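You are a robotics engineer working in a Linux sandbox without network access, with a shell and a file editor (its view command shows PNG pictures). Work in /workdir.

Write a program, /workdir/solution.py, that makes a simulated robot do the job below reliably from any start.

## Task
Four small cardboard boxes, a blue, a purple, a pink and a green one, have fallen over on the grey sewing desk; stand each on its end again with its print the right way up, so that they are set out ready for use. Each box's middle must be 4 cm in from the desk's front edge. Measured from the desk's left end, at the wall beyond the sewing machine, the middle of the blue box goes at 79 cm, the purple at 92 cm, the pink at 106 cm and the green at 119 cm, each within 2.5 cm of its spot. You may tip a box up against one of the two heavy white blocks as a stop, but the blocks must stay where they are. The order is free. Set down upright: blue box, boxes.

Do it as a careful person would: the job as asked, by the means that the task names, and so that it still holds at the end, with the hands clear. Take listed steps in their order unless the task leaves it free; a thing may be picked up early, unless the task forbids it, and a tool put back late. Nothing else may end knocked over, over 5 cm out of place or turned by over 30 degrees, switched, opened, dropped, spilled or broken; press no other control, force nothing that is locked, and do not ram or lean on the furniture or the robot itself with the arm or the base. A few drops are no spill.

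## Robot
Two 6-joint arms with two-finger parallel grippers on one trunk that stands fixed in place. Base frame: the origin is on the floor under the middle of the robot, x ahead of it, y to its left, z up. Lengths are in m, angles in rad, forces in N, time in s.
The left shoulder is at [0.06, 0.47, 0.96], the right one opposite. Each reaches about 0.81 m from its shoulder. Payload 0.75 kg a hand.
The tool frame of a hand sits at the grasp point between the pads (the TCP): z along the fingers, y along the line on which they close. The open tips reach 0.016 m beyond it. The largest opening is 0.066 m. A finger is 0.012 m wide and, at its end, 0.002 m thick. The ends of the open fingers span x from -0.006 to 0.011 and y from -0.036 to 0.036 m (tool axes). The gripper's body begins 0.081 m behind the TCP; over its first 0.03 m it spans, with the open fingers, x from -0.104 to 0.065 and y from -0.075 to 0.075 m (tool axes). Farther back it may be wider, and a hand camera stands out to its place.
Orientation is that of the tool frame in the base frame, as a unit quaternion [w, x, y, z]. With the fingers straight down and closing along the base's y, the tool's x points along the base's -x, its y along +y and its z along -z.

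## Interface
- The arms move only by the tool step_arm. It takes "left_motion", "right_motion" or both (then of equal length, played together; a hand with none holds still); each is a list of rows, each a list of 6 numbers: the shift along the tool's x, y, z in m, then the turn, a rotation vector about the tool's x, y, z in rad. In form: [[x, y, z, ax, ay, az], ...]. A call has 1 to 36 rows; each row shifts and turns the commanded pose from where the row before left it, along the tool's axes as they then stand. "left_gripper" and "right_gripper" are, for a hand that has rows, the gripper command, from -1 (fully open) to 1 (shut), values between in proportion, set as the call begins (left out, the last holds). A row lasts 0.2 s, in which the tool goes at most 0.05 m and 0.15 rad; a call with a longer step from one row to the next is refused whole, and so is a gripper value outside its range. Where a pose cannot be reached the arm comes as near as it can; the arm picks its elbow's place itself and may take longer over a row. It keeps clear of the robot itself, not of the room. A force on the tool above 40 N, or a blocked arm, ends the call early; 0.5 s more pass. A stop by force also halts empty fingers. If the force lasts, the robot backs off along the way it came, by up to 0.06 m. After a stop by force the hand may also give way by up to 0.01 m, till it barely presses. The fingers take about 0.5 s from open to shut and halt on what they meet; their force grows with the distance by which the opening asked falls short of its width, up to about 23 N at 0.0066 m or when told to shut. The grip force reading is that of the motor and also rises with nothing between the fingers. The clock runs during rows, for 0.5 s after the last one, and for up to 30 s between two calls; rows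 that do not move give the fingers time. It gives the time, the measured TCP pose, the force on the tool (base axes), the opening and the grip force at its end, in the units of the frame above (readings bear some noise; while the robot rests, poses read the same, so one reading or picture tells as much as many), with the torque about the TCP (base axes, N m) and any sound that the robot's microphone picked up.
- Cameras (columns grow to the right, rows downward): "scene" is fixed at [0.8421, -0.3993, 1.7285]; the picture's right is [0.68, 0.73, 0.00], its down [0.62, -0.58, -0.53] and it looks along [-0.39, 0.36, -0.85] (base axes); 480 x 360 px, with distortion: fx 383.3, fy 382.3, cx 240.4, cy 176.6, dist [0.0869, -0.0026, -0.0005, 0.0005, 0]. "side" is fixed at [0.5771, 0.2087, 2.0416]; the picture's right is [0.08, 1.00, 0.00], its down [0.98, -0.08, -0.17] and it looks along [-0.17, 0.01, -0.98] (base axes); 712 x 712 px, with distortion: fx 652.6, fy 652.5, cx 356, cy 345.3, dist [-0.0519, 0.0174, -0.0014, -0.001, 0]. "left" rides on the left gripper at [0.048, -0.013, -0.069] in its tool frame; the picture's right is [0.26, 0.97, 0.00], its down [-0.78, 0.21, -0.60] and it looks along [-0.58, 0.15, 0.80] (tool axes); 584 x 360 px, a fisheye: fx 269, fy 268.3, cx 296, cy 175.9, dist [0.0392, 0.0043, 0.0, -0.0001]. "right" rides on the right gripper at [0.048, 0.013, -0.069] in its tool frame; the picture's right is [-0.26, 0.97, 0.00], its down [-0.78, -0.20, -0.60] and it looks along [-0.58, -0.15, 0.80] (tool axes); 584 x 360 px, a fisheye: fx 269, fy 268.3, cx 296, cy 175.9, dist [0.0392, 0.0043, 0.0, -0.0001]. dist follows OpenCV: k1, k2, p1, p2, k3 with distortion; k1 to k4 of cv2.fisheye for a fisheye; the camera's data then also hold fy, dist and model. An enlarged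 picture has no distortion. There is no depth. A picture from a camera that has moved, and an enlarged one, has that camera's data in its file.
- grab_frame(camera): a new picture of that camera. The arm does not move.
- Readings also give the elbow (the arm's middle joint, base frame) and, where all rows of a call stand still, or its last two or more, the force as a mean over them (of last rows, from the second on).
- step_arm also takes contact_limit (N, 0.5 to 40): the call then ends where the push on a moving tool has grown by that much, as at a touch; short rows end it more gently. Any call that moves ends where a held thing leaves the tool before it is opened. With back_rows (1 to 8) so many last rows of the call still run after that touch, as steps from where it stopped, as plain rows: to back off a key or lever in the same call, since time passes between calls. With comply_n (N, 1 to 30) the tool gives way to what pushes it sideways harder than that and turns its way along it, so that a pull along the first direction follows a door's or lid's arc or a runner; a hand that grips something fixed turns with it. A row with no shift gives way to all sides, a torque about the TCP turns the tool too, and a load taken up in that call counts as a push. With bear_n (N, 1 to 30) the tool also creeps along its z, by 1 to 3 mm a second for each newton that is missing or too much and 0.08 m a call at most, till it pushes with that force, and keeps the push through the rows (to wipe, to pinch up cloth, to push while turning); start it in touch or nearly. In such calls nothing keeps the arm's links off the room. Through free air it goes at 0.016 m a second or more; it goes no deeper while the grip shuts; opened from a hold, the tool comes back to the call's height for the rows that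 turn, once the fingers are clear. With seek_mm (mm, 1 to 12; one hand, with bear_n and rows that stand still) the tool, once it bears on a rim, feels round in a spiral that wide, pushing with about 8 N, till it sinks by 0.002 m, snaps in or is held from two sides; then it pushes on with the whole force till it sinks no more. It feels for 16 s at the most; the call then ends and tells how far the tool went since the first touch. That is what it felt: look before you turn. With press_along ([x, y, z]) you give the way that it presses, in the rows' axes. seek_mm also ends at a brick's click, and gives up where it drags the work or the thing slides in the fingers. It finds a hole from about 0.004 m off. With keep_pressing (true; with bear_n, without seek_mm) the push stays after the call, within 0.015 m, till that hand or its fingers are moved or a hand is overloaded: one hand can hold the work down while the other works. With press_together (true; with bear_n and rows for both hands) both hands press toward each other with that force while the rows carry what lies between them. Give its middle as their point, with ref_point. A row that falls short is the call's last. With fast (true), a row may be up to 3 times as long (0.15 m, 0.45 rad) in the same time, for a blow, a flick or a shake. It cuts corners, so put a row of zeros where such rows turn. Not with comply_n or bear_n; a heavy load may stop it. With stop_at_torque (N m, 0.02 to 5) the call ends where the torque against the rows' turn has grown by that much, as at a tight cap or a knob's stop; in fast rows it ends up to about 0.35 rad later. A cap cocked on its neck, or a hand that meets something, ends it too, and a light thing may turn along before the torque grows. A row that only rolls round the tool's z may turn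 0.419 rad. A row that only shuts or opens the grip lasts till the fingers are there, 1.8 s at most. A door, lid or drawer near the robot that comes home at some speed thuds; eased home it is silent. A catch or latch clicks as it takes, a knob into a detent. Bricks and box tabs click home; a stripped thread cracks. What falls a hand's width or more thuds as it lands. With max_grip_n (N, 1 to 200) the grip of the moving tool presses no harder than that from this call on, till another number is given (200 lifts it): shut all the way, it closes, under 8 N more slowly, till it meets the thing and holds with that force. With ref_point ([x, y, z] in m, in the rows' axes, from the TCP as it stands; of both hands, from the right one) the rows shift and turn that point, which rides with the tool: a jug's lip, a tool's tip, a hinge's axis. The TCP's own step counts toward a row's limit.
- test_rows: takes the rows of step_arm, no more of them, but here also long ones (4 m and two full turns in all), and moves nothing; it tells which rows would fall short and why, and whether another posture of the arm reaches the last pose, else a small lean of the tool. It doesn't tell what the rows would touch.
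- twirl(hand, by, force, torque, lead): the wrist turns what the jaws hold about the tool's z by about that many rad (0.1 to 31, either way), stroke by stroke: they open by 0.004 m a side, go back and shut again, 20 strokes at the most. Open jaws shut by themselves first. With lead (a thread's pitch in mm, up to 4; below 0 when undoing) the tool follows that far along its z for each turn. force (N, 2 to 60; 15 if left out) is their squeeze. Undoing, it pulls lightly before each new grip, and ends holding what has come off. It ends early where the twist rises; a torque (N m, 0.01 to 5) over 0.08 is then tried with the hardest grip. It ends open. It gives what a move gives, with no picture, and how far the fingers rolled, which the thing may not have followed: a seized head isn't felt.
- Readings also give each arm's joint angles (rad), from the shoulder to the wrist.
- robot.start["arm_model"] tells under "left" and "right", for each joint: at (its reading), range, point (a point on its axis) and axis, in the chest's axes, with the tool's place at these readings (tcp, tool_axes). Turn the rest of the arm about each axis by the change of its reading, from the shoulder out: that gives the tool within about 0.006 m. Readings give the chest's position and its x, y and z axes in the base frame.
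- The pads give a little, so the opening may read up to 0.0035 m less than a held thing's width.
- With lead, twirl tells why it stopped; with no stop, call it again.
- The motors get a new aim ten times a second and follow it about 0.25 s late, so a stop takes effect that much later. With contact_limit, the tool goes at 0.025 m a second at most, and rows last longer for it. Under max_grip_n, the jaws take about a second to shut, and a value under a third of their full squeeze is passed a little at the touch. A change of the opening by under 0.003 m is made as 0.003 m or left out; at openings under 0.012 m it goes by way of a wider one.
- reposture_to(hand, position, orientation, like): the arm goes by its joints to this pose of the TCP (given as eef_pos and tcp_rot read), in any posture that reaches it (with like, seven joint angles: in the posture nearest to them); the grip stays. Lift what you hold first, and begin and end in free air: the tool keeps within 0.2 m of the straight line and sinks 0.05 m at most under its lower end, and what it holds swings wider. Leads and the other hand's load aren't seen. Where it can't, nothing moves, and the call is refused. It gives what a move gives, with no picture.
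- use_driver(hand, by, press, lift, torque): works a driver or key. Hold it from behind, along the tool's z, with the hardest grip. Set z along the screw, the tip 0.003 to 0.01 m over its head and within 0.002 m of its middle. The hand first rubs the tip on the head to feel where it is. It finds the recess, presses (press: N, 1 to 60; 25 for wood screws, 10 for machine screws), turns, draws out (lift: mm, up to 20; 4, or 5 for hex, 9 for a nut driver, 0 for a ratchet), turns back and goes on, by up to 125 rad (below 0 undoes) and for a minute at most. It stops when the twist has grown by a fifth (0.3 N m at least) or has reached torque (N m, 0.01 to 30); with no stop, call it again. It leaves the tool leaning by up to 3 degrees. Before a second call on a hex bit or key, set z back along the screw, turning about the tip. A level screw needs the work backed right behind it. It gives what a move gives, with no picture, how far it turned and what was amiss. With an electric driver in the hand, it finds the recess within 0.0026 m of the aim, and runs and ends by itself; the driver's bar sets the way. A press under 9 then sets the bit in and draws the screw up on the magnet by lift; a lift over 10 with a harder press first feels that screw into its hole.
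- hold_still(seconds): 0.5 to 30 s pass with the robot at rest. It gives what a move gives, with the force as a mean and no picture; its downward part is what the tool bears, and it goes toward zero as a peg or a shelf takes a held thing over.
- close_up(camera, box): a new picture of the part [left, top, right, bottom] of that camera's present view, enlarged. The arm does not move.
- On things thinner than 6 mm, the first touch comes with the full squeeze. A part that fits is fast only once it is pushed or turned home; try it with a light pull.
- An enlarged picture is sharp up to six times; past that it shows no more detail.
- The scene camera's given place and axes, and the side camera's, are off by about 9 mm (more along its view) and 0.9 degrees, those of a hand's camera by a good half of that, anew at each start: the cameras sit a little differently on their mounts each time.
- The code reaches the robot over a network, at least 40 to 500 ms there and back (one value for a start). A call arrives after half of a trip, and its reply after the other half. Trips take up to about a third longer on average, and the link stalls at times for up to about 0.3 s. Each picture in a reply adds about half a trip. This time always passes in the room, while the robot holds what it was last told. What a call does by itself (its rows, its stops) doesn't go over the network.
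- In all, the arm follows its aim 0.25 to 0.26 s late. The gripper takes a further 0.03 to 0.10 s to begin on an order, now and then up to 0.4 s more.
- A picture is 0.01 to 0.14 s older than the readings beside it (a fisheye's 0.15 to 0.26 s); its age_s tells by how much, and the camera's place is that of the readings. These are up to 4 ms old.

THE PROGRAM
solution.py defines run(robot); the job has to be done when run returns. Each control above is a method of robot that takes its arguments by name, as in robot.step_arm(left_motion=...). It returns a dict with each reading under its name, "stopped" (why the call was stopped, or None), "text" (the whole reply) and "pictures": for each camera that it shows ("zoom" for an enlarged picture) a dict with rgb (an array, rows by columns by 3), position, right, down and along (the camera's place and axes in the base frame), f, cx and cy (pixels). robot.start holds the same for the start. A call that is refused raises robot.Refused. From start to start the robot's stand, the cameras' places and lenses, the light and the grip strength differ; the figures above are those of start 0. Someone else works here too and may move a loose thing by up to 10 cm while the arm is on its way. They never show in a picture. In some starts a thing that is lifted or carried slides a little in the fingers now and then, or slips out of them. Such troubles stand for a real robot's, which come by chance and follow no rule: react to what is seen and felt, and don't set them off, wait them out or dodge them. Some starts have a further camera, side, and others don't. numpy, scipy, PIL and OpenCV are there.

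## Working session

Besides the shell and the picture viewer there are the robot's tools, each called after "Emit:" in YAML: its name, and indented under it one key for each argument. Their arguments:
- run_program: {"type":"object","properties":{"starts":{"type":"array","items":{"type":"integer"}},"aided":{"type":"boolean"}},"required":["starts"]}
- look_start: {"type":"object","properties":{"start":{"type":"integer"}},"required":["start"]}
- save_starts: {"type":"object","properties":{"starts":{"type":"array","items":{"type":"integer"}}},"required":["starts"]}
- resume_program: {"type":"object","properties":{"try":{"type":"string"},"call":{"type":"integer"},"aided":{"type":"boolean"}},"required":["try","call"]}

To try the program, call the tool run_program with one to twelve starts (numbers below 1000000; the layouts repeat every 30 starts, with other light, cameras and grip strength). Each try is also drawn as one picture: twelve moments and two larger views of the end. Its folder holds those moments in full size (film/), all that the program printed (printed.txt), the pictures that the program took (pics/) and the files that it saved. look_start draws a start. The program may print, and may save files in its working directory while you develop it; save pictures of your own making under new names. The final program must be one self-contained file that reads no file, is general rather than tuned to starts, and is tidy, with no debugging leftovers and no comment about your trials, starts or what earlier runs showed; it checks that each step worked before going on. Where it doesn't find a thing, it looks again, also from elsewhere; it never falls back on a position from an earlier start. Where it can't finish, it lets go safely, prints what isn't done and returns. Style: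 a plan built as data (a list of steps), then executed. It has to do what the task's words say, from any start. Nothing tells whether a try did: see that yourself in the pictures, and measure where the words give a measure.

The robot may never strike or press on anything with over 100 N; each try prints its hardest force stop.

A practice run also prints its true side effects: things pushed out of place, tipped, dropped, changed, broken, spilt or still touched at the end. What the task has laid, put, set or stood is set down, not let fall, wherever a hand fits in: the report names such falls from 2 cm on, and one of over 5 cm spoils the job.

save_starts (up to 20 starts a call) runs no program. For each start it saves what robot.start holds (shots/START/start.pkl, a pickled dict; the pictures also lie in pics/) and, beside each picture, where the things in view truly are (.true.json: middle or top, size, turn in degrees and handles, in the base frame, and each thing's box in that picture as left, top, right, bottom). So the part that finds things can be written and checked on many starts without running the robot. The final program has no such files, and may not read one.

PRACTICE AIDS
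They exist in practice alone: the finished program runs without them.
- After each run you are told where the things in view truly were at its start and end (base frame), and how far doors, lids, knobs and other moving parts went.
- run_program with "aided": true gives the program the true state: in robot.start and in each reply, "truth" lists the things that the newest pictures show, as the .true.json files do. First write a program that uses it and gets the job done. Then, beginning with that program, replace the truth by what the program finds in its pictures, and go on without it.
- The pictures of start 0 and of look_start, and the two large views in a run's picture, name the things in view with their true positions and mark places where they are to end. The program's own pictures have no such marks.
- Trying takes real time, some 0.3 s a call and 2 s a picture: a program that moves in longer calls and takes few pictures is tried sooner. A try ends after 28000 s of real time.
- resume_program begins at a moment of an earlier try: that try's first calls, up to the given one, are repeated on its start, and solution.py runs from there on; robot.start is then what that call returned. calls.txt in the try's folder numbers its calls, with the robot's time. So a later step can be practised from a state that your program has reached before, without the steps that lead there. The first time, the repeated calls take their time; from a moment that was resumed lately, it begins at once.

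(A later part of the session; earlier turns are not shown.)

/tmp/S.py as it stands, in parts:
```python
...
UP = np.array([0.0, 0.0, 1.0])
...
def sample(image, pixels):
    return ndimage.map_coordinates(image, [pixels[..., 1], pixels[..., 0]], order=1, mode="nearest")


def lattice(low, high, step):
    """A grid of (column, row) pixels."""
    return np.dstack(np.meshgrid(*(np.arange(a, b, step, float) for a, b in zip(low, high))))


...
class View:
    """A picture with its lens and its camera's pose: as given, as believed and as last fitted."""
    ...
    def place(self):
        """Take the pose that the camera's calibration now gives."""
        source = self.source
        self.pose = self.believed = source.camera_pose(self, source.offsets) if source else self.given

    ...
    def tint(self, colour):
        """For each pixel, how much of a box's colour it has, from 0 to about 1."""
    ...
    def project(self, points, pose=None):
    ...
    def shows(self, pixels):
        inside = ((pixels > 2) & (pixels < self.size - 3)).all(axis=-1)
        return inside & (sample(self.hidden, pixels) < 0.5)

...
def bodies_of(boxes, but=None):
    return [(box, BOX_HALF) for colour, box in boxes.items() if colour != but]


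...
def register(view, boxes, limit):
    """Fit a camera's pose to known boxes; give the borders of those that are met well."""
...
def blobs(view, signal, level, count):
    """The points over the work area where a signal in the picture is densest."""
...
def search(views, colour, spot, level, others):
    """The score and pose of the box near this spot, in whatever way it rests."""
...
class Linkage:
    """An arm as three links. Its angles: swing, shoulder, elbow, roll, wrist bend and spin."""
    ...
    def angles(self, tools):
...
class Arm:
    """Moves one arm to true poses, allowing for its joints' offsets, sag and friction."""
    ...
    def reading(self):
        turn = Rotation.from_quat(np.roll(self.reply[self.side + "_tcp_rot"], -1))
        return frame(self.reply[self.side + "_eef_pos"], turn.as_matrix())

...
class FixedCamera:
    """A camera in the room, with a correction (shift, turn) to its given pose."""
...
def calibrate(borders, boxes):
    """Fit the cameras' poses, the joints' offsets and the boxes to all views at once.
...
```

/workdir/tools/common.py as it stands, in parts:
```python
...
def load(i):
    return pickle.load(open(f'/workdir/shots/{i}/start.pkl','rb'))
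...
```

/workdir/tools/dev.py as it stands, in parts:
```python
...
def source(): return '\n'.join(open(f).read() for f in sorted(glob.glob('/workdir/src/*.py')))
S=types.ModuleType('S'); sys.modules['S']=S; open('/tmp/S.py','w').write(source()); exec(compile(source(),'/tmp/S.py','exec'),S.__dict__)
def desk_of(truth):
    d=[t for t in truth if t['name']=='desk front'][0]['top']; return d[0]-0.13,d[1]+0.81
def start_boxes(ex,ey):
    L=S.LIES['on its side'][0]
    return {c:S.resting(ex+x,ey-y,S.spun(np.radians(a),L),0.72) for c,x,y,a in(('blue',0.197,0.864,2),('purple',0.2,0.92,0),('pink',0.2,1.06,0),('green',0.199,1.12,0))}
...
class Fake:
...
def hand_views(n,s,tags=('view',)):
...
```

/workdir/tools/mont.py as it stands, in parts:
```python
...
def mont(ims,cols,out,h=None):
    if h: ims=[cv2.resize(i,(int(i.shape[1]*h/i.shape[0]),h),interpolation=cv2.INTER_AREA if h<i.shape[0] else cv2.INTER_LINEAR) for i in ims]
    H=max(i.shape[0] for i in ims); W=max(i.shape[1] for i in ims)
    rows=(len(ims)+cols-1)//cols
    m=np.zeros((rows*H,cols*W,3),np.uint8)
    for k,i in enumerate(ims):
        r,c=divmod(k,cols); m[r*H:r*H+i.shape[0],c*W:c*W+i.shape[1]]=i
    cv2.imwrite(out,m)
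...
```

```bash
cd /workdir && cat src/e_arm.py src/f_watch.py
```

```text
# ---------------------------------------------------------------- the arms

def about(axis, angles):
    return Rotation.from_rotvec(np.multiply.outer(angles, np.eye(3)[axis])).as_matrix()


def hand_axes(lean=0.0, heading=0.0):
    """Fingers down and closing along y, tipped forward by lean, then turned to heading (degrees)."""
    return about(2, np.radians(heading)) @ about(1, np.radians(180 - lean))


class Linkage:
    """An arm as three links. Its angles: swing, shoulder, elbow, roll, wrist bend and spin."""

    def __init__(self, model, chest):
        self.shoulder, elbow, wrist, tip = np.array(
            [model["point"][1], model["point"][3], model["point"][5], model["tcp"]]) + chest
        self.upper, self.fore, self.hand = np.linalg.norm(
            [elbow - self.shoulder, wrist - elbow, tip - wrist], axis=1)

    def angles(self, tools):
        wrist = tools[..., :3, 3] - self.hand * tools[..., :3, 2] - self.shoulder
        x, y, z = np.moveaxis(wrist, -1, 0)
        spread = (x * x + y * y + z * z - self.upper ** 2 - self.fore ** 2) / (2 * self.upper * self.fore)
        swing, elbow = np.arctan2(y, x), np.arccos(np.clip(spread, -1, 1))
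        shoulder = np.arctan2(np.hypot(x, y), z) - np.arctan2(
            self.fore * np.sin(elbow), self.upper + self.fore * np.cos(elbow))
        rest = about(1, -shoulder - elbow) @ about(2, -swing) @ tools[..., :3, :3]
        return np.stack([swing, shoulder, elbow, np.arctan2(rest[..., 1, 2], rest[..., 0, 2]),
                         np.arccos(np.clip(rest[..., 2, 2], -1, 1)),
                         np.arctan2(rest[..., 2, 1], -rest[..., 2, 0])], axis=-1)

    def tool(self, angles):
        swing, shoulder, elbow, roll, bend, spin = angles
        upper = about(2, swing) @ about(1, shoulder)
        fore = upper @ about(1, elbow)
        hand = fore @ about(2, roll) @ about(1, bend) @ about(2, spin)
        return frame(self.shoulder + self.upper * upper[:, 2] + self.fore * fore[:, 2]
                     + self.hand * hand[:, 2], hand)


WIDEST = 0.066
JOINT_FRICTION = np.radians([0.1, 0.8, 0.4, 0.1, 0.3, 0.2])


class Trouble(Exception):
    """A step did not work out."""


def between(start, end, step, turn):
    """Poses from just after start to end, at most step (m) and turn (rad) apart."""
    shift, twist = difference(end, start)
    count = int(max(np.linalg.norm(shift) / step, np.linalg.norm(twist) / turn)) + 1
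    return [nudged(start, shift * k / count, twist * k / count) for k in range(1, count + 1)]


class Arm:
    """Moves one arm to true poses, allowing for its joints' offsets, sag and friction."""
    doubt = np.radians([1.2, 0.9, 1.3, 3.0, 1.8, 3.0])
    wobble = [[0.0015] * 3, [0.007] * 3]

    def __init__(self, robot, side):
        self.robot, self.side, self.reply = robot, side, robot.start
        self.linkage = Linkage(robot.start["arm_model"][side], robot.start["chest position"])
        self.given_mount = inverse(self.reading()) @ View(robot.start["pictures"][side]).given
        self.mount, self.mount_score = self.given_mount, 0.0
        self.offsets = np.zeros(6)
        self.start_afresh()

    def start_afresh(self):
        self.told, self.aim = self.reading(), self.pose
        self.trim, self.drag = np.zeros((2, 3)), np.zeros(6)

    def reading(self):
        turn = Rotation.from_quat(np.roll(self.reply[self.side + "_tcp_rot"], -1))
        return frame(self.reply[self.side + "_eef_pos"], turn.as_matrix())

    def true_pose(self, reading, offsets):
        return self.linkage.tool(self.linkage.angles(reading) + offsets)

    @property
    def pose(self):
        return self.true_pose(self.reading(), self.offsets)

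    @property
    def opening(self):
        return self.reply[self.side + "_opening"]

    def play(self, rows, **options):
        for first in range(0, len(rows), 36):
            motion = {self.side + "_motion": np.array(rows[first:first + 36]).tolist()}
            self.reply = self.robot.step_arm(**motion, **options)
            if self.reply["stopped"]:
                self.start_afresh()
                raise Trouble(f"the {self.side} arm was stopped: {self.reply['stopped']}")

    def move(self, *poses, step=0.02, turn=0.09, learn=True):
        """Go through these poses; with learn, the miss at the end is allowed for from then on."""
        rows = []
        for pose in poses:
            for aim in between(self.aim, pose, step, turn):
                angles = self.linkage.angles(aim)
                self.drag = np.clip(self.drag + (angles - self.linkage.angles(self.aim)) / 0.004, -1, 1)
                command = self.linkage.tool(angles - self.offsets + JOINT_FRICTION * self.drag)
                for told in between(self.told, nudged(command, *self.trim), 0.045, 0.14):
                    change = inverse(self.told) @ told
                    rows.append([*change[:3, 3], *rotation_vector(change)])
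                    self.told = told
                self.aim = aim
        self.play(rows + [[0.0] * 6])
        miss = np.array(difference(self.aim, self.pose))
        if learn:
            self.trim = np.clip(self.trim + miss, [[-0.03], [-0.1]], [[0.03], [0.1]])
        return miss

    def settle(self, pose, within=0.002, **pace):
        """Go to the pose, and correct till the tool is there."""
        for _ in range(4):
            shift, turn = self.move(pose, **pace)
            if np.linalg.norm(shift) < within and np.linalg.norm(turn) < 10 * within:
                break

    def set_fingers(self, opening, force=200):
        command = {self.side + "_gripper": float(np.clip(1 - 2 * opening / WIDEST, -1, 1))}
        self.play([[0.0] * 6] * 5, max_grip_n=force, **command)

    def camera_pose(self, view, offsets):
        return self.true_pose(view.given @ inverse(self.given_mount), offsets) @ self.mount

    def look(self, empty=True):
        """A view from the hand's camera. Empty fingers also show how the camera is mounted."""
        view = View(self.robot.grab_frame(camera=self.side)["pictures"][self.side], self)
        if empty:
            mount, score = fit_mount(view, self.given_mount, self.opening)
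            if score > self.mount_score:
                self.mount, self.mount_score = mount, score
                view.place()
        hide_fingers(view, self.mount, self.opening)
        return view

class FixedCamera:
    """A camera in the room, with a correction (shift, turn) to its given pose."""
    wobble = [[0.001] * 3, [0.001] * 3]
    doubt = [[0.009] * 3, [0.012] * 3]

    def __init__(self, robot, name):
        self.robot, self.name = robot, name
        self.offsets = np.zeros((2, 3))
        self.whole = View(robot.start["pictures"][name])

    def camera_pose(self, view, offsets):
        return nudged(view.given, *offsets)

    def look(self, points):
        """A close-up that takes in these points, or None if they are out of the picture."""
        pixels = self.whole.project(points, self.camera_pose(self.whole, self.offsets))
        low, high = np.int32(np.clip([pixels.min(axis=0), pixels.max(axis=0)], 0, self.whole.size))
        if min(high - low) < 20:
            return None
        reply = self.robot.close_up(camera=self.name, box=[*low.tolist(), *high.tolist()])
        return View(reply["pictures"]["zoom"], self)


def calibrate(borders, boxes):
    """Fit the cameras' poses, the joints' offsets and the boxes to all views at once.

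    Sets the offsets, and gives the boxes and how much higher they are than was thought.
    """
    views = list(dict.fromkeys(border.view for border in borders))
    sources = list(dict.fromkeys(view.source for view in views))

    def scene(rise, slides, wobbles, *offsets):
        offsets = dict(zip(sources, offsets))
        cameras = {view: nudged(view.source.camera_pose(view, offsets[view.source]), *wobble)
                   for view, wobble in zip(views, wobbles)}
        return cameras, {colour: nudged(slid(box, *slide), rise * UP)
                         for (colour, box), slide in zip(boxes.items(), slides)}

    fit = Fit(scene, 0.02, [[0.05, 0.05, 0.1]] * len(boxes), [view.source.wobble for view in views],
              *[source.doubt for source in sources])
    for scale in (200, 30, 8, 3):
        fit.improve(borders, scale)
    rise, _, _, *offsets = fit.unknowns()
    for source, offset in zip(sources, offsets):
        source.offsets = offset
    return fit.result(), float(rise)
```

```bash
cd /workdir && for f in common dev logs rec exp1 exp2 t_cal t_edge t_find mont; do echo "#### $f"; cat tools/$f.py; done; cat tools/mk.sh
```

```text
#### common
import pickle, json, glob, numpy as np
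def load(i):
    return pickle.load(open(f'/workdir/shots/{i}/start.pkl','rb'))
def truth(i):
    th={}
    for f in glob.glob(f'/workdir/shots/{i}/pics/*.true.json'):
        for t in json.load(open(f))['things']:
            th[(t['name'],tuple(t.get('centre',t.get('top'))))]=t
    return list(th.values())
def boxes(i):
    return sorted([t for t in truth(i) if t['name'].endswith(' box') and t.get('size')==[0.07,0.032,0.105]],key=lambda t:-t['centre'][1])
#### dev
import glob, sys, types, pickle, json, time
sys.path.insert(0,'/workdir/tools')
import numpy as np, cv2
from mont import mont
from logs import *
np.set_printoptions(precision=3,suppress=True,linewidth=200)
def source(): return '\n'.join(open(f).read() for f in sorted(glob.glob('/workdir/src/*.py')))
S=types.ModuleType('S'); sys.modules['S']=S; open('/tmp/S.py','w').write(source()); exec(compile(source(),'/tmp/S.py','exec'),S.__dict__)
def desk_of(truth):
    d=[t for t in truth if t['name']=='desk front'][0]['top']; return d[0]-0.13,d[1]+0.81
def start_boxes(ex,ey):
    L=S.LIES['on its side'][0]
    return {c:S.resting(ex+x,ey-y,S.spun(np.radians(a),L),0.72) for c,x,y,a in(('blue',0.197,0.864,2),('purple',0.2,0.92,0),('pink',0.2,1.06,0),('green',0.199,1.12,0))}
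def start_blocks(ex,ey): return [(S.resting(ex+0.3,ey-y,np.eye(3),0.72,S.BLOCK_HALF),S.BLOCK_HALF) for y in(0.89,1.09)]
def overlay(view,boxes,k=2,fixed=()):
    im=cv2.resize(np.clip(view.rgb[:,:,::-1],0,255).astype(np.uint8),None,fx=k,fy=k)
    for c,b in boxes.items():
        pts,n,f,_=S.find_borders(view,c,b,S.bodies_of(boxes,c)+list(fixed),2)
        P=S.apply(b,S.outline(c)[0]); vis=view.cover(S.unit(P-view.eye),[(b,S.BOX_HALF*0.998)])>np.linalg.norm(P-view.eye,axis=1)
        for u in view.project(P[vis]): cv2.circle(im,tuple(np.int32(np.clip((u+.5)*k,-99,9999))),1,(0,0,255),-1)
        for u in view.project(S.apply(b,pts)): cv2.circle(im,tuple(np.int32((u+.5)*k)),1,(0,255,255),-1)
    return im
class Fake:
    def __init__(s,start): s.start=start; s.next=None
    def grab_frame(s,camera): return s.next
def hand_views(n,s,tags=('view',)):
    st,log=rec(n,s); f=Fake(st); A={h:S.Arm(f,h) for h in('left','right')}; out=[]
    for tag,name,k,rep in log:
        if 'left_eef_pos' in rep:
            for a in A.values(): a.reply=rep
        if name=='grab_frame' and k['camera'] in A and tag in tags:
            f.next=rep; out.append((A[k['camera']],A[k['camera']].look(),tag))
    return st,log,A,out
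#### logs
import pickle, glob, numpy as np, cv2
def run(n):
    d=sorted(glob.glob(f'/workdir/runs/{n:03d}_*'))[0]
    return pickle.load(open(d+'/log.pkl','rb'))
def pics(log,pre):
    out=[]
    for tag,rep,cmd in log:
        if tag.startswith(pre) and rep.get('pictures'):
            out.append((list(rep['pictures'].values())[0],rep))
    return out
def run_s(n,s):
    return pickle.load(open(f'/workdir/runs/{n:03d}_start{s}/log.pkl','rb'))
def rec(n,s=None):
    d=sorted(glob.glob(f'/workdir/runs/{n:03d}_start{"*" if s is None else s}'))[0]
    return pickle.load(open(d+'/log.pkl','rb'))
def shots(log):
    return [(i,tag,name,list(rep['pictures'].values())[0]) for i,(tag,name,k,rep) in enumerate(log) if rep.get('pictures')]
def label(p,text):
    im=np.ascontiguousarray(p['rgb'][:,:,::-1]); cv2.putText(im,text,(5,20),0,0.6,(0,255,255),2); return im
#### rec

# ---- dev recorder
import pickle as _pk, time as _time, traceback as _tb
class Rec:
    def __init__(s, robot):
        s._r=robot; s.start=robot.start; s.Refused=robot.Refused; s.log=[]; s.tag=''; s.notes=open('notes.txt','w'); s.truth=robot.start.get('truth')
    def note(s,*a):
        with np.printoptions(precision=3,suppress=True,linewidth=200): print(f'[{len(s.log)}]',*a,file=s.notes,flush=True)
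    def __getattr__(s,name):
        f=getattr(s._r,name)
        def call(**k):
            rep=f(**k); s.log.append((s.tag,name,k,rep)); s.truth=rep.get('truth',s.truth); return rep
        return call
    def save(s): _pk.dump((s.start,s.log),open('log.pkl','wb'))
def desk_of(truth):
    d=[t for t in truth if t['name']=='desk front'][0]['top']; return d[0]-0.13,d[1]+0.81
def start_boxes(ex,ey):
    L=LIES['on its side'][0]
    return {c:resting(ex+x,ey-y,spun(np.radians(a),L),0.72) for c,x,y,a in(('blue',0.197,0.864,2),('purple',0.2,0.92,0),('pink',0.2,1.06,0),('green',0.199,1.12,0))}
def start_blocks(ex,ey): return [(resting(ex+0.3,ey-y,np.eye(3),0.72,BLOCK_HALF),BLOCK_HALF) for y in(0.89,1.09)]
def zoom_at(r,cam,p,half):
    v=View(r.start['pictures'][cam]); u=v.project(np.array(p,float)); h=half/v.pixel_size(np.array(p))
    return r.close_up(camera=cam,box=[int(max(0,u[0]-h)),int(max(0,u[1]-h)),int(min(v.size[0],u[0]+h)),int(min(v.size[1],u[1]+h))])
#### exp1
def run(robot):
    r=Rec(robot)
    try: body(r)
    except Exception: print(_tb.format_exc()[-900:])
    r.save()
def body(r):
    ex,ey=desk_of(r.start['truth']); B=start_boxes(ex,ey); K=start_blocks(ex,ey)
    A={h:Arm(r,h) for h in('left','right')}
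    for h,a in A.items():
        def wrap(a=a,f=a.move):
            def g(*p,**k):
                m=f(*p,**k); r.note(r.tag,a.side,a.aim[:3,3],'miss',np.round(m[0]*1000,1),np.round(np.degrees(m[1]),1),'F',a.reply[a.side+'_ft_force'],a.opening,a.reply[a.side+'_grasp_force']); return m
            a.move=g
        wrap()
    park=lambda s:frame((0.17,0.22*s,1.05),hand_axes(0,-60*s))
    A['left'].move(park(1),step=0.04); A['right'].move(park(-1),step=0.04)
    def calibrate(a,B,rough=False):
        v=a.look(); P=aim_roughly(v,B,0.17 if rough else 0.05)
        x,met=align([v],lambda x:([nudged(P,x[:3],x[3:])],B),[0.015]*3+[0.06]*3,[10,6,4,3,2,2],K)
        T=v.pose@inverse(a.mount); r.note('fit',np.round(np.array(difference(T,a.true_pose(v.reading)))*[[1000],[57.3]],1).ravel(),met,a.mount_score)
        a.offsets=a.linkage.angles(T)-a.linkage.angles(v.reading); a.aim=a.pose; r.note('offsets',np.degrees(a.offsets))
    for h,s,c,lean,force,goal in(('left',1,'purple',45,6,0.92),('left',1,'blue',35,10,0.79),('right',-1,'pink',45,15,1.06),('right',-1,'green',35,200,1.19)):
        a=A[h]; b=B[c]; r.tag=c+' approach'
        grip=frame(apply(b,[0.035-0.013,0,0.0525-0.016]),hand_axes(lean,np.degrees(np.arctan2(-b[1,2],-b[0,2]))))
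        back=lambda d,up=0:nudged(grip,-d*grip[:3,2]+up*UP)
        if c in('purple','pink'):
            a.move(frame((ex+0.10,b[1,3]+0.03*s,0.92),hand_axes(10)),step=0.04); calibrate(a,B,True)
        else: a.move(frame((ex+0.12,b[1,3]+0.03*s,0.92),hand_axes(10)),step=0.04)
        a.set_fingers(0.048)
        a.settle(back(0.05,0.03)); calibrate(a,B)
        a.settle(back(0.035,0.005),step=0.01); a.look()
        r.tag=c+' in'; a.settle(grip,step=0.008); a.look()
        r.tag=c+' grip'; a.set_fingers(0,force); r.note('grip',a.opening,a.reply[h+'_grasp_force']); a.look(False)
        held=inverse(a.pose)@b; B.pop(c)
        def tool(x,y,yaw,tilt,clear): return resting(x,y,spun(np.radians(yaw),about(1,np.radians(-tilt))),0.72+clear)@inverse(held)
        r.tag=c+' lift'; a.settle(nudged(a.aim,0.02*UP),0.004,step=0.01); a.look(False); zoom_at(r,'scene',b[:3,3],0.15)
        r.tag=c+' out'; y=b[1,3]+(-0.02*s if c in('purple','pink') else 0.02*s)
        x=ex+(0.10 if c in('purple','pink') else 0.15)
        a.move(tool(x,y,0,90,0.02))
        y2=b[1,3]+0.04*s
        r.tag=c+' turn'
        a.move(*[tool(x+(ex+0.075-x)*t,y+(y2-y)*t,s*60*t,90-45*t,0.025) for t in (0.33,0.66,1)]); a.look(False)
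        a.move(*[tool(ex+0.075,y2,s*(60+30*t),45-45*t,0.025) for t in (0.33,0.66,1)]); a.look(False)
        r.tag=c+' over'; a.settle(tool(ex+0.04,ey-goal,s*90,0,0.015),0.004); a.look(False); zoom_at(r,'scene',[ex+0.04,ey-goal,0.78],0.15)
        r.tag=c+' down'; a.move(tool(ex+0.04,ey-goal,s*90,0,-0.004),step=0.005,learn=False); a.look(False)
        r.tag=c+' open'; a.set_fingers(0.056); a.look(False)
        r.tag=c+' away'; a.move(nudged(a.aim,-0.05*a.aim[:3,2]+0.02*UP),step=0.01); a.look(False); a.move(nudged(a.aim,0.06*UP))
        if c in('blue','green'): a.move(park(s),step=0.04)
#### exp2
def run(robot):
    r=Rec(robot)
    try: body(r)
    except Exception: print(_tb.format_exc()[-900:])
    r.save()
def body(r):
    ex,ey=desk_of(r.start['truth']); B=start_boxes(ex,ey); K=start_blocks(ex,ey)
    A={h:Arm(r,h) for h in('left','right')}
    park=lambda s:frame((0.17,0.22*s,1.05),hand_axes(0,-60*s))
    A['left'].move(park(1),step=0.04); A['right'].move(park(-1),step=0.04)
    for cam in('scene','side'):
        if cam not in r.start['pictures']: continue
        r.tag='full'; r.grab_frame(camera=cam)
        r.tag='pair'; zoom_at(r,cam,[ex+0.2,ey-0.89,0.75],0.12); zoom_at(r,cam,[ex+0.2,ey-1.09,0.75],0.12)
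        r.tag='all'; zoom_at(r,cam,[ex+0.12,ey-0.99,0.75],0.3)
    def go(a,T):
        q=a.linkage.angles(T); r.note(r.tag,T[:3,3],q)
        if q[2]<0.3 or not 0.3<q[4]<2.1 or abs(q[5])>2.9: r.note('skip'); return
        a.move(T,step=0.035,turn=0.13); r.grab_frame(camera=a.side)
    def at(a,target,dist,lean,heading):
        R=hand_axes(lean,heading); d=a.given_mount[:3,:3]@unit(np.array([0,-0.36,1]))
        return frame(np.array(target)-R@(dist*d+a.given_mount[:3,3]),R)
    for h,s,y in(('left',1,ey-0.92),('right',-1,ey-1.06)):
        a=A[h]; r.tag='view'
        for dist,lean,heading,dy in((0.27,10,0,0),(0.22,40,0,0),(0.27,25,-45,-0.04),(0.25,10,-80,-0.03),(0.27,25,25,0),(0.25,-5,60,0.03),(0.22,-15,90,0.06),(0.22,-40,90,0.05)):
            go(a,at(a,(ex+0.2,y+s*dy,0.77),dist,lean,heading*s))
        if h=='left':
            r.tag='wall'
            go(a,frame((ex+0.05,0.45,1.0),hand_axes(0,90)))
            go(a,frame((ex+0.05,0.55,1.08),hand_axes(15,90)))
            go(a,frame((ex+0.10,ey-0.28,1.0),hand_axes(5,90)))
            go(a,frame((ex+0.10,ey-0.22,0.88),hand_axes(5,90)))
            go(a,frame((ex+0.05,ey-0.30,0.95),hand_axes(10,60)))
            a.move(frame((ex+0.05,0.45,1.0),hand_axes(0,0)),step=0.035,turn=0.13)
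        a.move(park(s),step=0.04,turn=0.13)
#### t_cal
import sys; sys.path.insert(0,'/workdir/tools')
from dev import *
keep={}
for s in (1,2,3,4,5,8):
    st,log,A,V=hand_views(7,s,('view','wall')); ex,ey=desk_of(st['truth']); B=start_boxes(ex,ey); f=Fake(st)
    W={}
    for cam in('scene','side'):
        C=S.FixedCamera(f,cam); W[cam]=S.View([rep['pictures']['zoom'] for t,n,k,rep in log if n=='close_up' and k['camera']==cam and t=='all'][0],C)
    F={}
    for c in B:
        spots=S.blobs(W['scene'],W['scene'].tint(c),0.76,3); k=int(np.argmin(np.linalg.norm(spots-B[c][:3,3],axis=1)))
        F[c]=S.search([W['scene']],c,spots[k],0.72,S.bodies_of(F,c))[1]
    t0=time.time(); fixed={c:S.register(W[c],F,0.06) for c in W}; t1=time.time()
    H=[(a,v,S.register(v,F,0.25)) for a,v,t in V if t=='view']; t2=time.time()
    print(s,[len(b) for b in fixed.values()],''.join(f'{a.side[0]}{len(b)} ' for a,v,b in H),f'{(t1-t0)/2:.1f} {(t2-t1)/len(H):.1f}')
    def pick(idx):
        out=[]
        for h in('left','right'):
            hh=[b for a,v,b in H if a.side==h]; out+=[x for i in idx for x in hh[i] if len(hh[i])>1]
        return out
    for name,bs in(('scene+0',fixed['scene']+pick([0])),('scene+012',fixed['scene']+pick([0,1,2])),('scene+02L',fixed['scene']+pick([0,2,-1])),('both+012L',fixed['scene']+fixed['side']+pick([0,1,2,-1])),('both+all',fixed['scene']+fixed['side']+[x for a,v,b in H for x in b])):
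        t0=time.time(); G,rise=S.calibrate(bs,F)
        print('   ',name,np.round(np.ravel([(G[c]-B[c])[:2,3] for c in('blue','green')])*1000,1),'rise',round(rise*1000,1),np.degrees(A['left'].offsets).round(1),f'{time.time()-t0:.1f}s')
    keep[s]=({h:a.offsets for h,a in A.items()},{c:W[c].source.offsets for c in W},rise)
pickle.dump(keep,open('/tmp/cal.pkl','wb'))
#### t_edge
import sys; sys.path.insert(0,'/workdir/tools')
from dev import *
cal=pickle.load(open('/tmp/cal.pkl','rb')); ims=[]
for s in (1,2,3,4,5,8):
    st,log,A,V=hand_views(7,s,('view','wall')); ex,ey=desk_of(st['truth'])
    for h,a in A.items(): a.offsets=cal[s][0][h]
    for a,v,t in V: v.place()
    for a,v,t in [x for x in V if x[2]=='wall']:
        g=S.lattice((ex-0.06,ey-0.1),(ex+0.2,ey+0.1),0.001); P=np.dstack([g,np.full(g.shape[:2],0.72+cal[s][2])]); px=v.project(P)
        im=np.dstack([S.sample(v.rgb[:,:,k],px) for k in (2,1,0)]); l=im.mean(axis=2,keepdims=True); im=np.clip((l+(im-l)*2.5)*130/np.median(l[:100,70:150]),0,255)*(0.4+0.6*v.shows(px))[:,:,None]
        im=np.ascontiguousarray(im.astype(np.uint8)); im[100,::8]=(0,0,255); im[::8,60]=(0,0,255); ims.append(cv2.resize(im,None,fx=1.4,fy=1.4))
mont(ims,5,'/workdir/view/a.png')
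#### t_find
import sys; sys.path.insert(0,'/workdir/tools')
from dev import *
for s in (1,2,3,4,5,8):
    st,log=rec(7,s); ex,ey=desk_of(st['truth']); B=start_boxes(ex,ey); f=Fake(st)
    for cam in('scene','side'):
        C=S.FixedCamera(f,cam); P=[(t,rep['pictures']['zoom']) for t,n,k,rep in log if n=='close_up' and k['camera']==cam]
        wide=S.View([p for t,p in P if t=='all'][0],C); pair=[S.View(p,C) for t,p in P if t=='pair']
        for name,vs in(('wide',[wide,wide]),('pair',pair)):
            F={}; t0=time.time(); txt=''
            for rnd in range(2):
                txt+=' ||'
                for i,c in enumerate(B):
                    spots=S.blobs(wide,wide.tint(c),0.76,3)
                    k=int(np.argmin(np.linalg.norm(spots-B[c][:3,3],axis=1)))
                    sc,b=S.search([vs[i//2]],c,spots[k],0.72,S.bodies_of(F,c)); F[c]=b
                    d,w=S.difference(b,B[c]); ang=min(np.linalg.norm(w),np.linalg.norm(S.difference(b@S.frame(turn=(0,0,np.pi)),B[c])[1]))
                    txt+=f' {c[:2]}{k} {sc:.2f} {np.round(d[:2]*1000).astype(int)} {np.degrees(ang):.0f}' if rnd else f' {sc:.2f} {np.degrees(ang):.0f}'
            print(s,cam,name,txt,f'{time.time()-t0:.1f}s')
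#### mont
import sys, cv2, numpy as np
def mont(ims,cols,out,h=None):
    if h: ims=[cv2.resize(i,(int(i.shape[1]*h/i.shape[0]),h),interpolation=cv2.INTER_AREA if h<i.shape[0] else cv2.INTER_LINEAR) for i in ims]
    H=max(i.shape[0] for i in ims); W=max(i.shape[1] for i in ims)
    rows=(len(ims)+cols-1)//cols
    m=np.zeros((rows*H,cols*W,3),np.uint8)
    for k,i in enumerate(ims):
        r,c=divmod(k,cols); m[r*H:r*H+i.shape[0],c*W:c*W+i.shape[1]]=i
    cv2.imwrite(out,m)
if __name__=='__main__':
    out,cols,h=sys.argv[1],int(sys.argv[2]),int(sys.argv[3])
    mont([cv2.imread(f) for f in sys.argv[4:]],cols,out,h or None)
#!/bin/bash
# usage: mk.sh [extra files] -> solution.py
cd /workdir; cat src/*.py "$@" > solution.py; python3 -m py_compile solution.py && wc -l solution.py
```

View /workdir/start0/pics/000_scene.png

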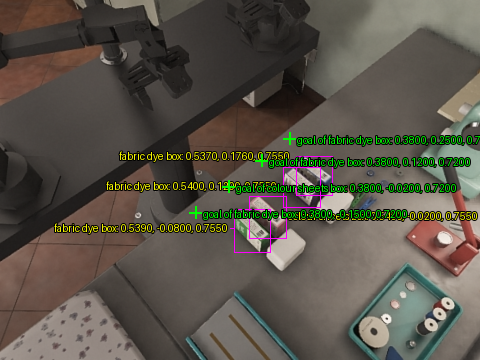

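View /workdir/start0/pics/000_side.png

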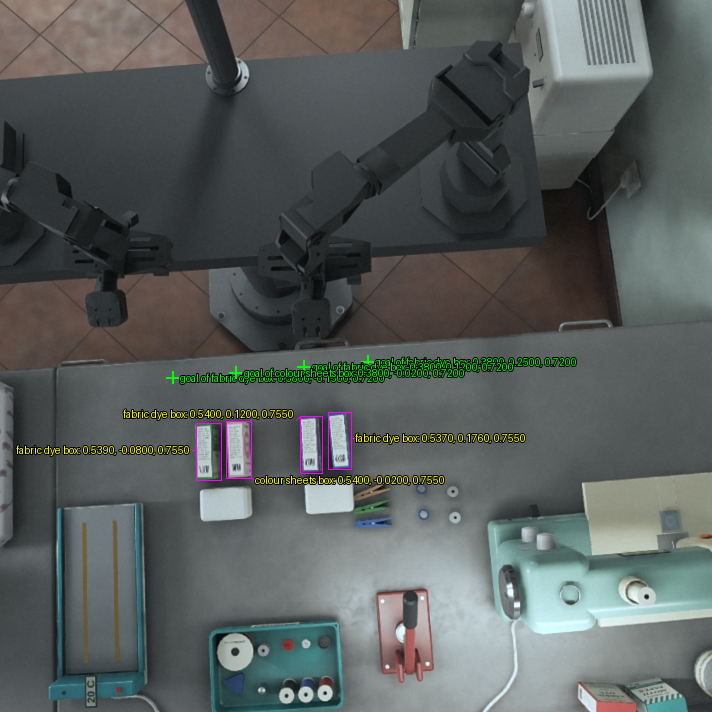

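```bash
cd /workdir && cat > /tmp/a.py <<'E'
import sys; sys.path.insert(0,'/workdir/tools')
from dev import *
import common
for i in range(0,40):
    st=common.load(i); p=st['pictures']
    print(i,np.round(p['scene']['position'],2),np.round(p['side']['position'],2) if 'side' in p else '', end=' | ' if i%2==0 else '\n')
m=st['arm_model']['left']; print(m['range'],m['at']); L=S.Linkage(m,st['chest position']); print(L.shoulder,L.upper,L.fore,L.hand)
print(st['arm_model']['right']['range'])
print(L.angles(S.Arm(Fake(st),'left').reading()), st['left_joint angles'])
print([k for k in st])
E
python3 /tmp/a.py
```

```text
0 [ 0.84 -0.4   1.73] [0.58 0.21 2.04] | 1 [ 0.86 -0.25  1.79] [0.56 0.3  2.03]
2 [0.45 0.81 1.86] [0.73 0.18 1.98] | 3 [ 0.61 -0.45  1.79] [0.61 0.31 2.03]
4 [ 0.92 -0.79  1.8 ] [ 0.63 -0.09  1.97] | 5 [ 0.77 -0.42  1.76] [0.48 0.18 2.05]
6 [ 0.72 -0.64  1.53] [0.61 0.03 2.02] | 7 [ 0.73 -0.54  1.64] [-0.08  0.13  1.98]
8 [ 0.51 -0.55  1.76] [0.44 0.28 2.05] | 9 [ 0.94 -0.43  1.63] [0.65 0.26 2.02]
10 [ 0.55 -0.45  1.79] [0.59 0.34 2.02] | 11 [ 0.58 -1.06  1.66] [ 0.47 -0.05  2.03]
12 [ 0.41 -0.72  1.5 ] [0.68 0.32 2.  ] | 13 [ 0.82 -0.88  1.81] [0.28 0.27 2.06]
14 [ 0.32 -0.64  1.64] [ 0.56 -0.14  1.97] | 15 [ 0.65 -0.6   2.14] [0.39 0.3  2.05]
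16 [ 0.79 -0.49  1.65] [0.31 0.08 2.05] | 17 [ 0.78 -0.84  1.88] [0.39 0.03 2.05]
18 [ 0.83 -0.88  1.8 ] [0.65 0.54 2.33] | 19 [ 0.74 -0.49  1.72] [ 0.55 -0.26  2.32]
20 [0.81 0.76 1.76] [0.6  0.23 2.02] | 21 [0.76 0.74 1.8 ] [0.77 0.39 2.32]
22 [ 0.65 -0.66  1.59] [0.6  0.45 1.99] | 23 [0.72 0.67 1.86] [0.57 0.1  2.03]
24 [ 0.69 -0.35  1.85] [0.51 0.2  2.05] | 25 [0.6  0.77 1.85] [0.34 0.05 2.05]
26 [0.83 0.82 1.69] [ 0.43 -0.3   2.33] | 27 [ 0.75 -0.85  1.89] [ 0.46 -0.17  1.99]
28 [ 0.68 -0.63  1.61] [0.57 0.11 2.03] | 29 [ 0.55 -0.7   1.58] [0.33 0.27 2.06]
30 [ 0.95 -0.4   1.65] [0.65 0.01 2.  ] | 31 [ 0.79 -0.45  1.68] [0.48 0.41 2.04]
32 [ 0.66 -0.53  1.72] [0.61 0.24 2.02] | 33 [0.66 0.88 1.8 ] [-0.01  0.1   1.99]
34 [ 0.8  -0.54  1.57] [0.6  0.37 2.01] | 35 [ 0.61 -0.54  1.74] [0.55 0.17 2.04]
36 [ 0.49 -0.53  1.74] [0.57 0.51 2.01] | 37 [ 0.88 -0.59  2.01] [0.62 0.15 2.01]
38 [ 0.57 -0.93  1.85] [0.41 0.25 2.06] | 39 [ 0.4  -0.66  1.6 ] [0.62 0.3  2.03]
[[-3.05433, 3.05433], [-1.81514, 1.22173], [0.0, 0.0], [0.03491, 3.10669], [-3.05433, 3.05433], [-1.8326, 2.19911], [-3.05433, 3.05433]] [1.04022, 0.14591, 0.0, 1.26187, 0.00087, 1.7455, 1.03899]
[0.06 0.47 0.96] 0.30582261198282906 0.2999830328535265 0.19971326946399928
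[[-3.05433, 3.05433], [-1.81514, 1.22173], [0.0, 0.0], [0.03491, 3.10669], [-3.05433, 3.05433], [-1.8326, 2.19911], [-3.05433, 3.05433]]
[-1.04   0.342  1.066 -0.001  1.743 -1.04 ] [1.04, 0.147, 0.0, 1.262, 0.002, 1.745, 1.038]
['stopped', 'text', 'clock', 'left_eef_pos', 'left_tcp_rot', 'left_ft_force', 'left_wrist_torque', 'left_opening', 'left_grasp_force', 'left_joint angles', 'left_elbow', 'right_eef_pos', 'right_tcp_rot', 'right_ft_force', 'right_wrist_torque', 'right_opening', 'right_grasp_force', 'right_joint angles', 'right_elbow', 'chest position', 'chest axes', 'pictures', 'arm_model']
```

```bash
cd /workdir && cat > /tmp/a.py <<'E'
import sys; sys.path.insert(0,'/workdir/tools')
from dev import *
cal=pickle.load(open('/tmp/cal.pkl','rb')); ims=[]
for s in (1,2,3,4,5,8):
    st,log,A,V=hand_views(7,s,('view','wall')); ex,ey=desk_of(st['truth']); f=Fake(st)
    for h,a in A.items(): a.offsets=cal[s][0][h]
    for a,v,t in V: v.place()
    W=[]
    for cam in('scene','side'):
        C=S.FixedCamera(f,cam); C.offsets=cal[s][1][cam]
        W.append(S.View([rep['pictures']['zoom'] for t,n,k,rep in log if n=='close_up' and k['camera']==cam and t=='all'][0],C))
    for v in W+[V[0][1],V[6][1],V[7][1]]:
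        g=S.lattice((ex-0.08,-0.3),(ex+0.08,0.4),0.001); P=np.dstack([g,np.full(g.shape[:2],0.72+cal[s][2])]).transpose(1,0,2); px=v.project(P)
        im=np.dstack([S.sample(v.rgb[:,:,k],px) for k in (2,1,0)]); l=im.mean(axis=2,keepdims=True); im=np.clip((l+(im-l)*1.5)*130/np.median(l[100:,300:400]),0,255)*(0.4+0.6*v.shows(px))[:,:,None]
        im=np.ascontiguousarray(im.astype(np.uint8)); im[80,::12]=(0,0,255); ims.append(cv2.resize(im,None,fx=0.5,fy=1))
mont(ims,5,'/workdir/view/a.png')
E
python3 /tmp/a.py
```

```text
(no output)
```

View /workdir/view/a.png

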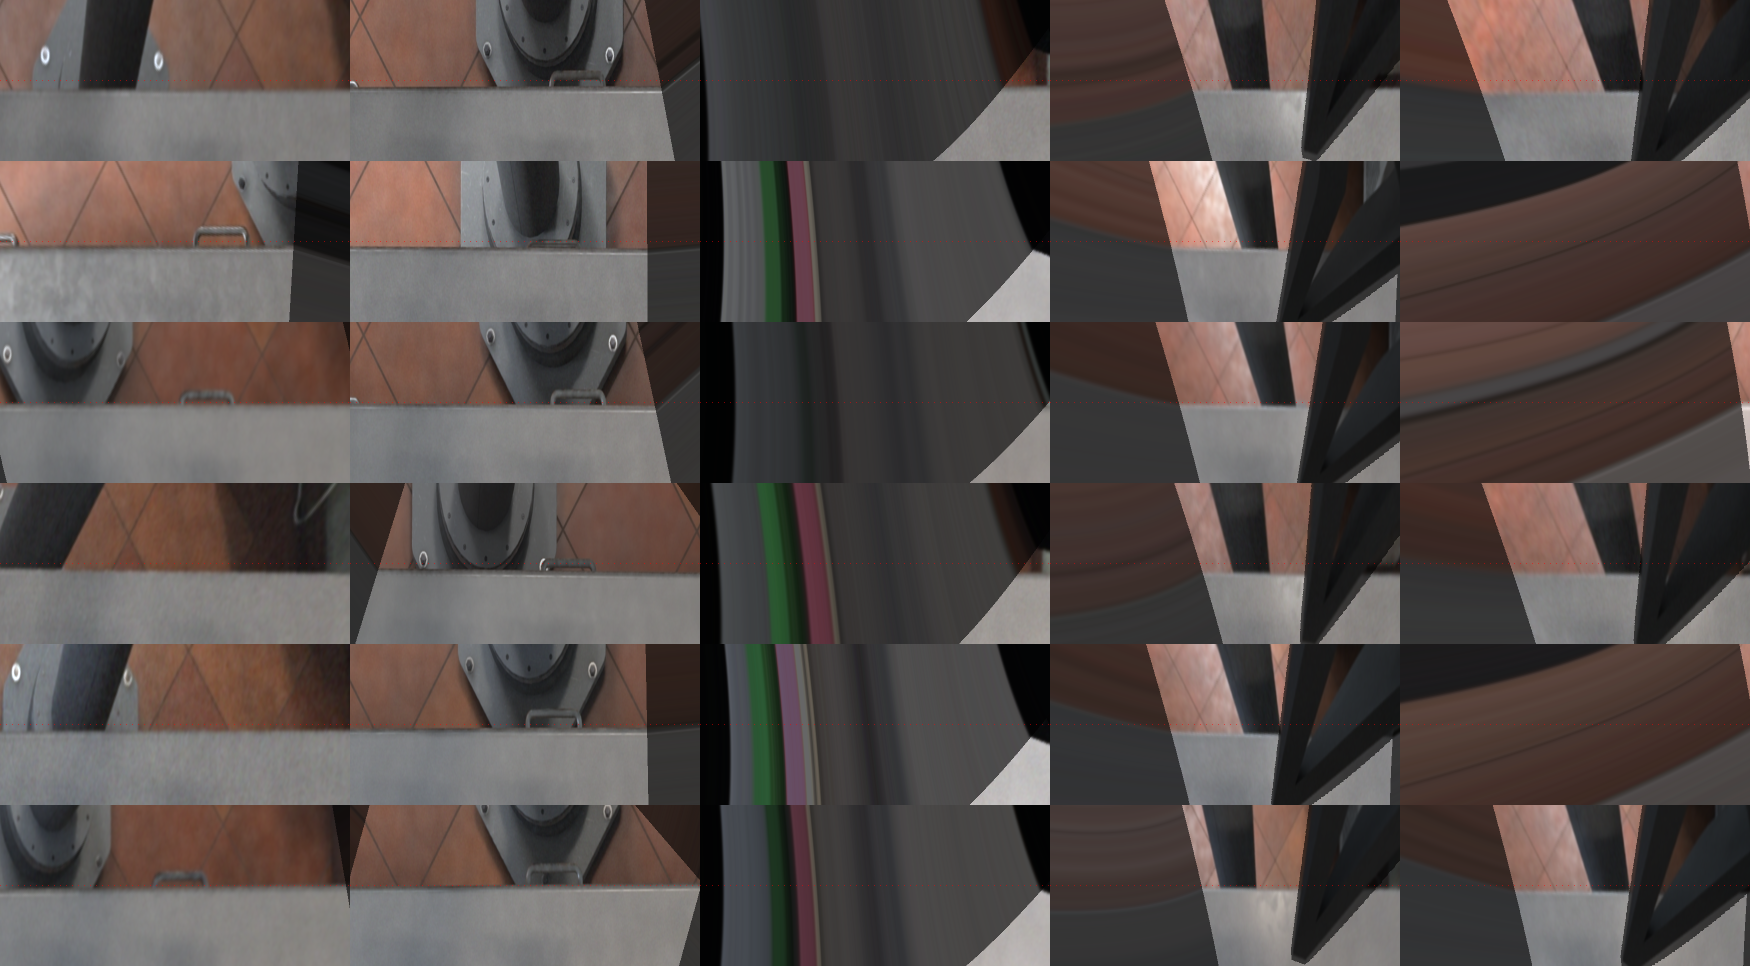

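```bash
cd /workdir && cat > src/g_desk.py <<'E'

# ---------------------------------------------------------------- the desk and the blocks

def where_grey_ends(view, middle, outward, reach, length):
    """Where the desk's grey gives way to colour, within reach of middle along outward.

    Gives the point on that border and how clear it is, or None if none is seen.
    """
    out, along = np.arange(-reach, reach, 0.001), np.arange(-length, length, 0.003)
    best = (0.0, None)
    for slant in np.linspace(-0.06, 0.06, 13):
        points = (middle + (out[:, None] + slant * along)[..., None] * outward
                  + along[:, None] * np.cross(UP, outward))
        pixels = view.project(points)
        chroma, shown = sample(view.chroma, pixels), view.shows(pixels)
        inside, outside, whole = (ndimage.convolve1d(image, weights, axis=0) for image, weights in (
            (chroma, FADE * (FADE_STEPS > 0)), (chroma, FADE * (FADE_STEPS < 0)), (1.0 - shown, FADE)))
        rise = np.tanh((np.abs(outside) - 2 * np.abs(inside)) / 0.15) * (whole < 1e-6)
        scores = np.maximum(rise, 0).sum(axis=1) / ((whole < 1e-6).sum(axis=1) + 20)
        best = max(best, (scores.max(), middle + out[np.argmax(scores)] * outward), key=lambda x: x[0])
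    return best

FADE_STEPS = np.arange(-20, 21)
FADE = np.exp(-np.abs(FADE_STEPS) / 7) / 6.2
E
cat > /tmp/a.py <<'E'
import sys; sys.path.insert(0,'/workdir/tools')
from dev import *
keep={}
for s in (1,2,3,4,5,8):
    st,log,A,V=hand_views(7,s,('view','wall')); ex,ey=desk_of(st['truth']); B=start_boxes(ex,ey); f=Fake(st)
    W={}
    for cam in('scene','side'):
        C=S.FixedCamera(f,cam); W[cam]=S.View([rep['pictures']['zoom'] for t,n,k,rep in log if n=='close_up' and k['camera']==cam and t=='all'][0],C)
    F={}
    for c in B:
        spots=S.blobs(W['scene'],W['scene'].tint(c),0.76,3); k=int(np.argmin(np.linalg.norm(spots-B[c][:3,3],axis=1)))
        F[c]=S.search([W['scene']],c,spots[k],0.72,S.bodies_of(F,c))[1]
    fixed={c:S.register(W[c],F,0.06) for c in W}
    H=[(a,v,S.register(v,F,0.25)) for a,v,t in V if t=='view']
    keep[s]=(A,V,W,F,fixed,H,ex,ey)
    for v in W.values(): v.source.robot=None
    for a in A.values(): a.robot=None
pickle.dump(keep,open('/tmp/reg.pkl','wb'))
E
python3 /tmp/a.py; ls -la /tmp/reg.pkl
cat > /tmp/b.py <<'E'
import sys; sys.path.insert(0,'/workdir/tools')
from dev import *
keep=pickle.load(open('/tmp/reg.pkl','rb'))
for s,(A,V,W,F,fixed,H,ex,ey) in keep.items():
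    B=start_boxes(ex,ey)
    def pick(idx):
        out=[]
        for h in('left','right'):
            hh=[b for a,v,b in H if a.side==h]; out+=[x for i in idx for x in hh[i] if len(hh[i])>1]
        return out
    G,rise=S.calibrate(fixed['scene']+fixed['side']+pick([0,1,2,-1]),F)
    err=np.mean([(G[c]-B[c])[:3,3] for c in G],axis=0)*1000
    for v in list(W.values())+[x[1] for x in V]: v.place()
    t0=time.time(); txt=''
    for v in list(W.values())+[V[7][1],V[-1][1]]:
        sc,p=S.where_grey_ends(v,np.array([0.33,0.05,0.72+rise]),np.array([-1.,0,0]),0.12,0.25); txt+=f' {sc:.2f} {(p[0]-ex)*1000:5.1f} |'
    txt+='  wall'
    for a,v,t in V:
        if t=='wall':
            sc,p=S.where_grey_ends(v,np.array([ex+0.08,0.95,0.72+rise]),np.array([0,1.,0]),0.25,0.06); txt+=f' {sc:.2f} {(p[1]-ey)*1000:5.1f} |'
    print(s,err.round(1),txt,f'{time.time()-t0:.1f}')
E
python3 /tmp/b.py
```

```text
-rw-r--r-- 1 agent agent 1635709306 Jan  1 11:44 /tmp/reg.pkl
1 [-0.  -1.5  0.8]  0.30  10.0 | 0.31   7.0 | 0.39  11.0 | 0.36   8.0 |  wall 0.02 -17.0 | 0.02  -7.0 | 0.04  -2.0 | 0.03   2.0 | 0.02   1.0 | 1.0Traceback (most recent call last):
  File "/tmp/b.py", line 16, in <module>
    sc,p=S.where_grey_ends(v,np.array([0.33,0.05,0.72+rise]),np.array([-1.,0,0]),0.12,0.25); txt+=f' {sc:.2f} {(p[0]-ex)*1000:5.1f} |'
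                                                                                                                ~^^^
TypeError: 'NoneType' object is not subscriptable
```

```bash
cd /workdir && rm /tmp/reg.pkl; cat > /tmp/a.py <<'E'
import sys; sys.path.insert(0,'/workdir/tools')
from dev import *
cal=pickle.load(open('/tmp/cal.pkl','rb')); ims=[]
for s in (1,2,3,4,5,8):
    st,log,A,V=hand_views(7,s,('wall',)); ex,ey=desk_of(st['truth']); f=Fake(st)
    for h,a in A.items(): a.offsets=cal[s][0][h]
    for a,v,t in V[:4]:
        v.place()
        g=S.lattice((ex+0.02,ey-0.25),(ex+0.13,ey+0.15),0.001); P=np.dstack([g,np.full(g.shape[:2],0.72+cal[s][2])]); px=v.project(P)
        sh=v.shows(px); n=sh.sum(axis=1)+1e-9
        ch=(S.sample(v.chroma,px)*sh).sum(axis=1)/n; l=(S.sample(v.light,px)*sh).sum(axis=1)/n
        im=np.full((160,400,3),255,np.uint8); im[:,250]=0; im[110]=200
        for y,col in((110-ch.real*700,(0,0,255)),(110-ch.imag*700,(0,160,0)),(160-l*0.8,(0,0,0))):
            cv2.polylines(im,[np.int32(np.column_stack([np.arange(len(y)),y]))],False,col)
        ims.append(im)
mont(ims,4,'/workdir/view/a.png')
E
python3 /tmp/a.py
```

```text
(no output)
```

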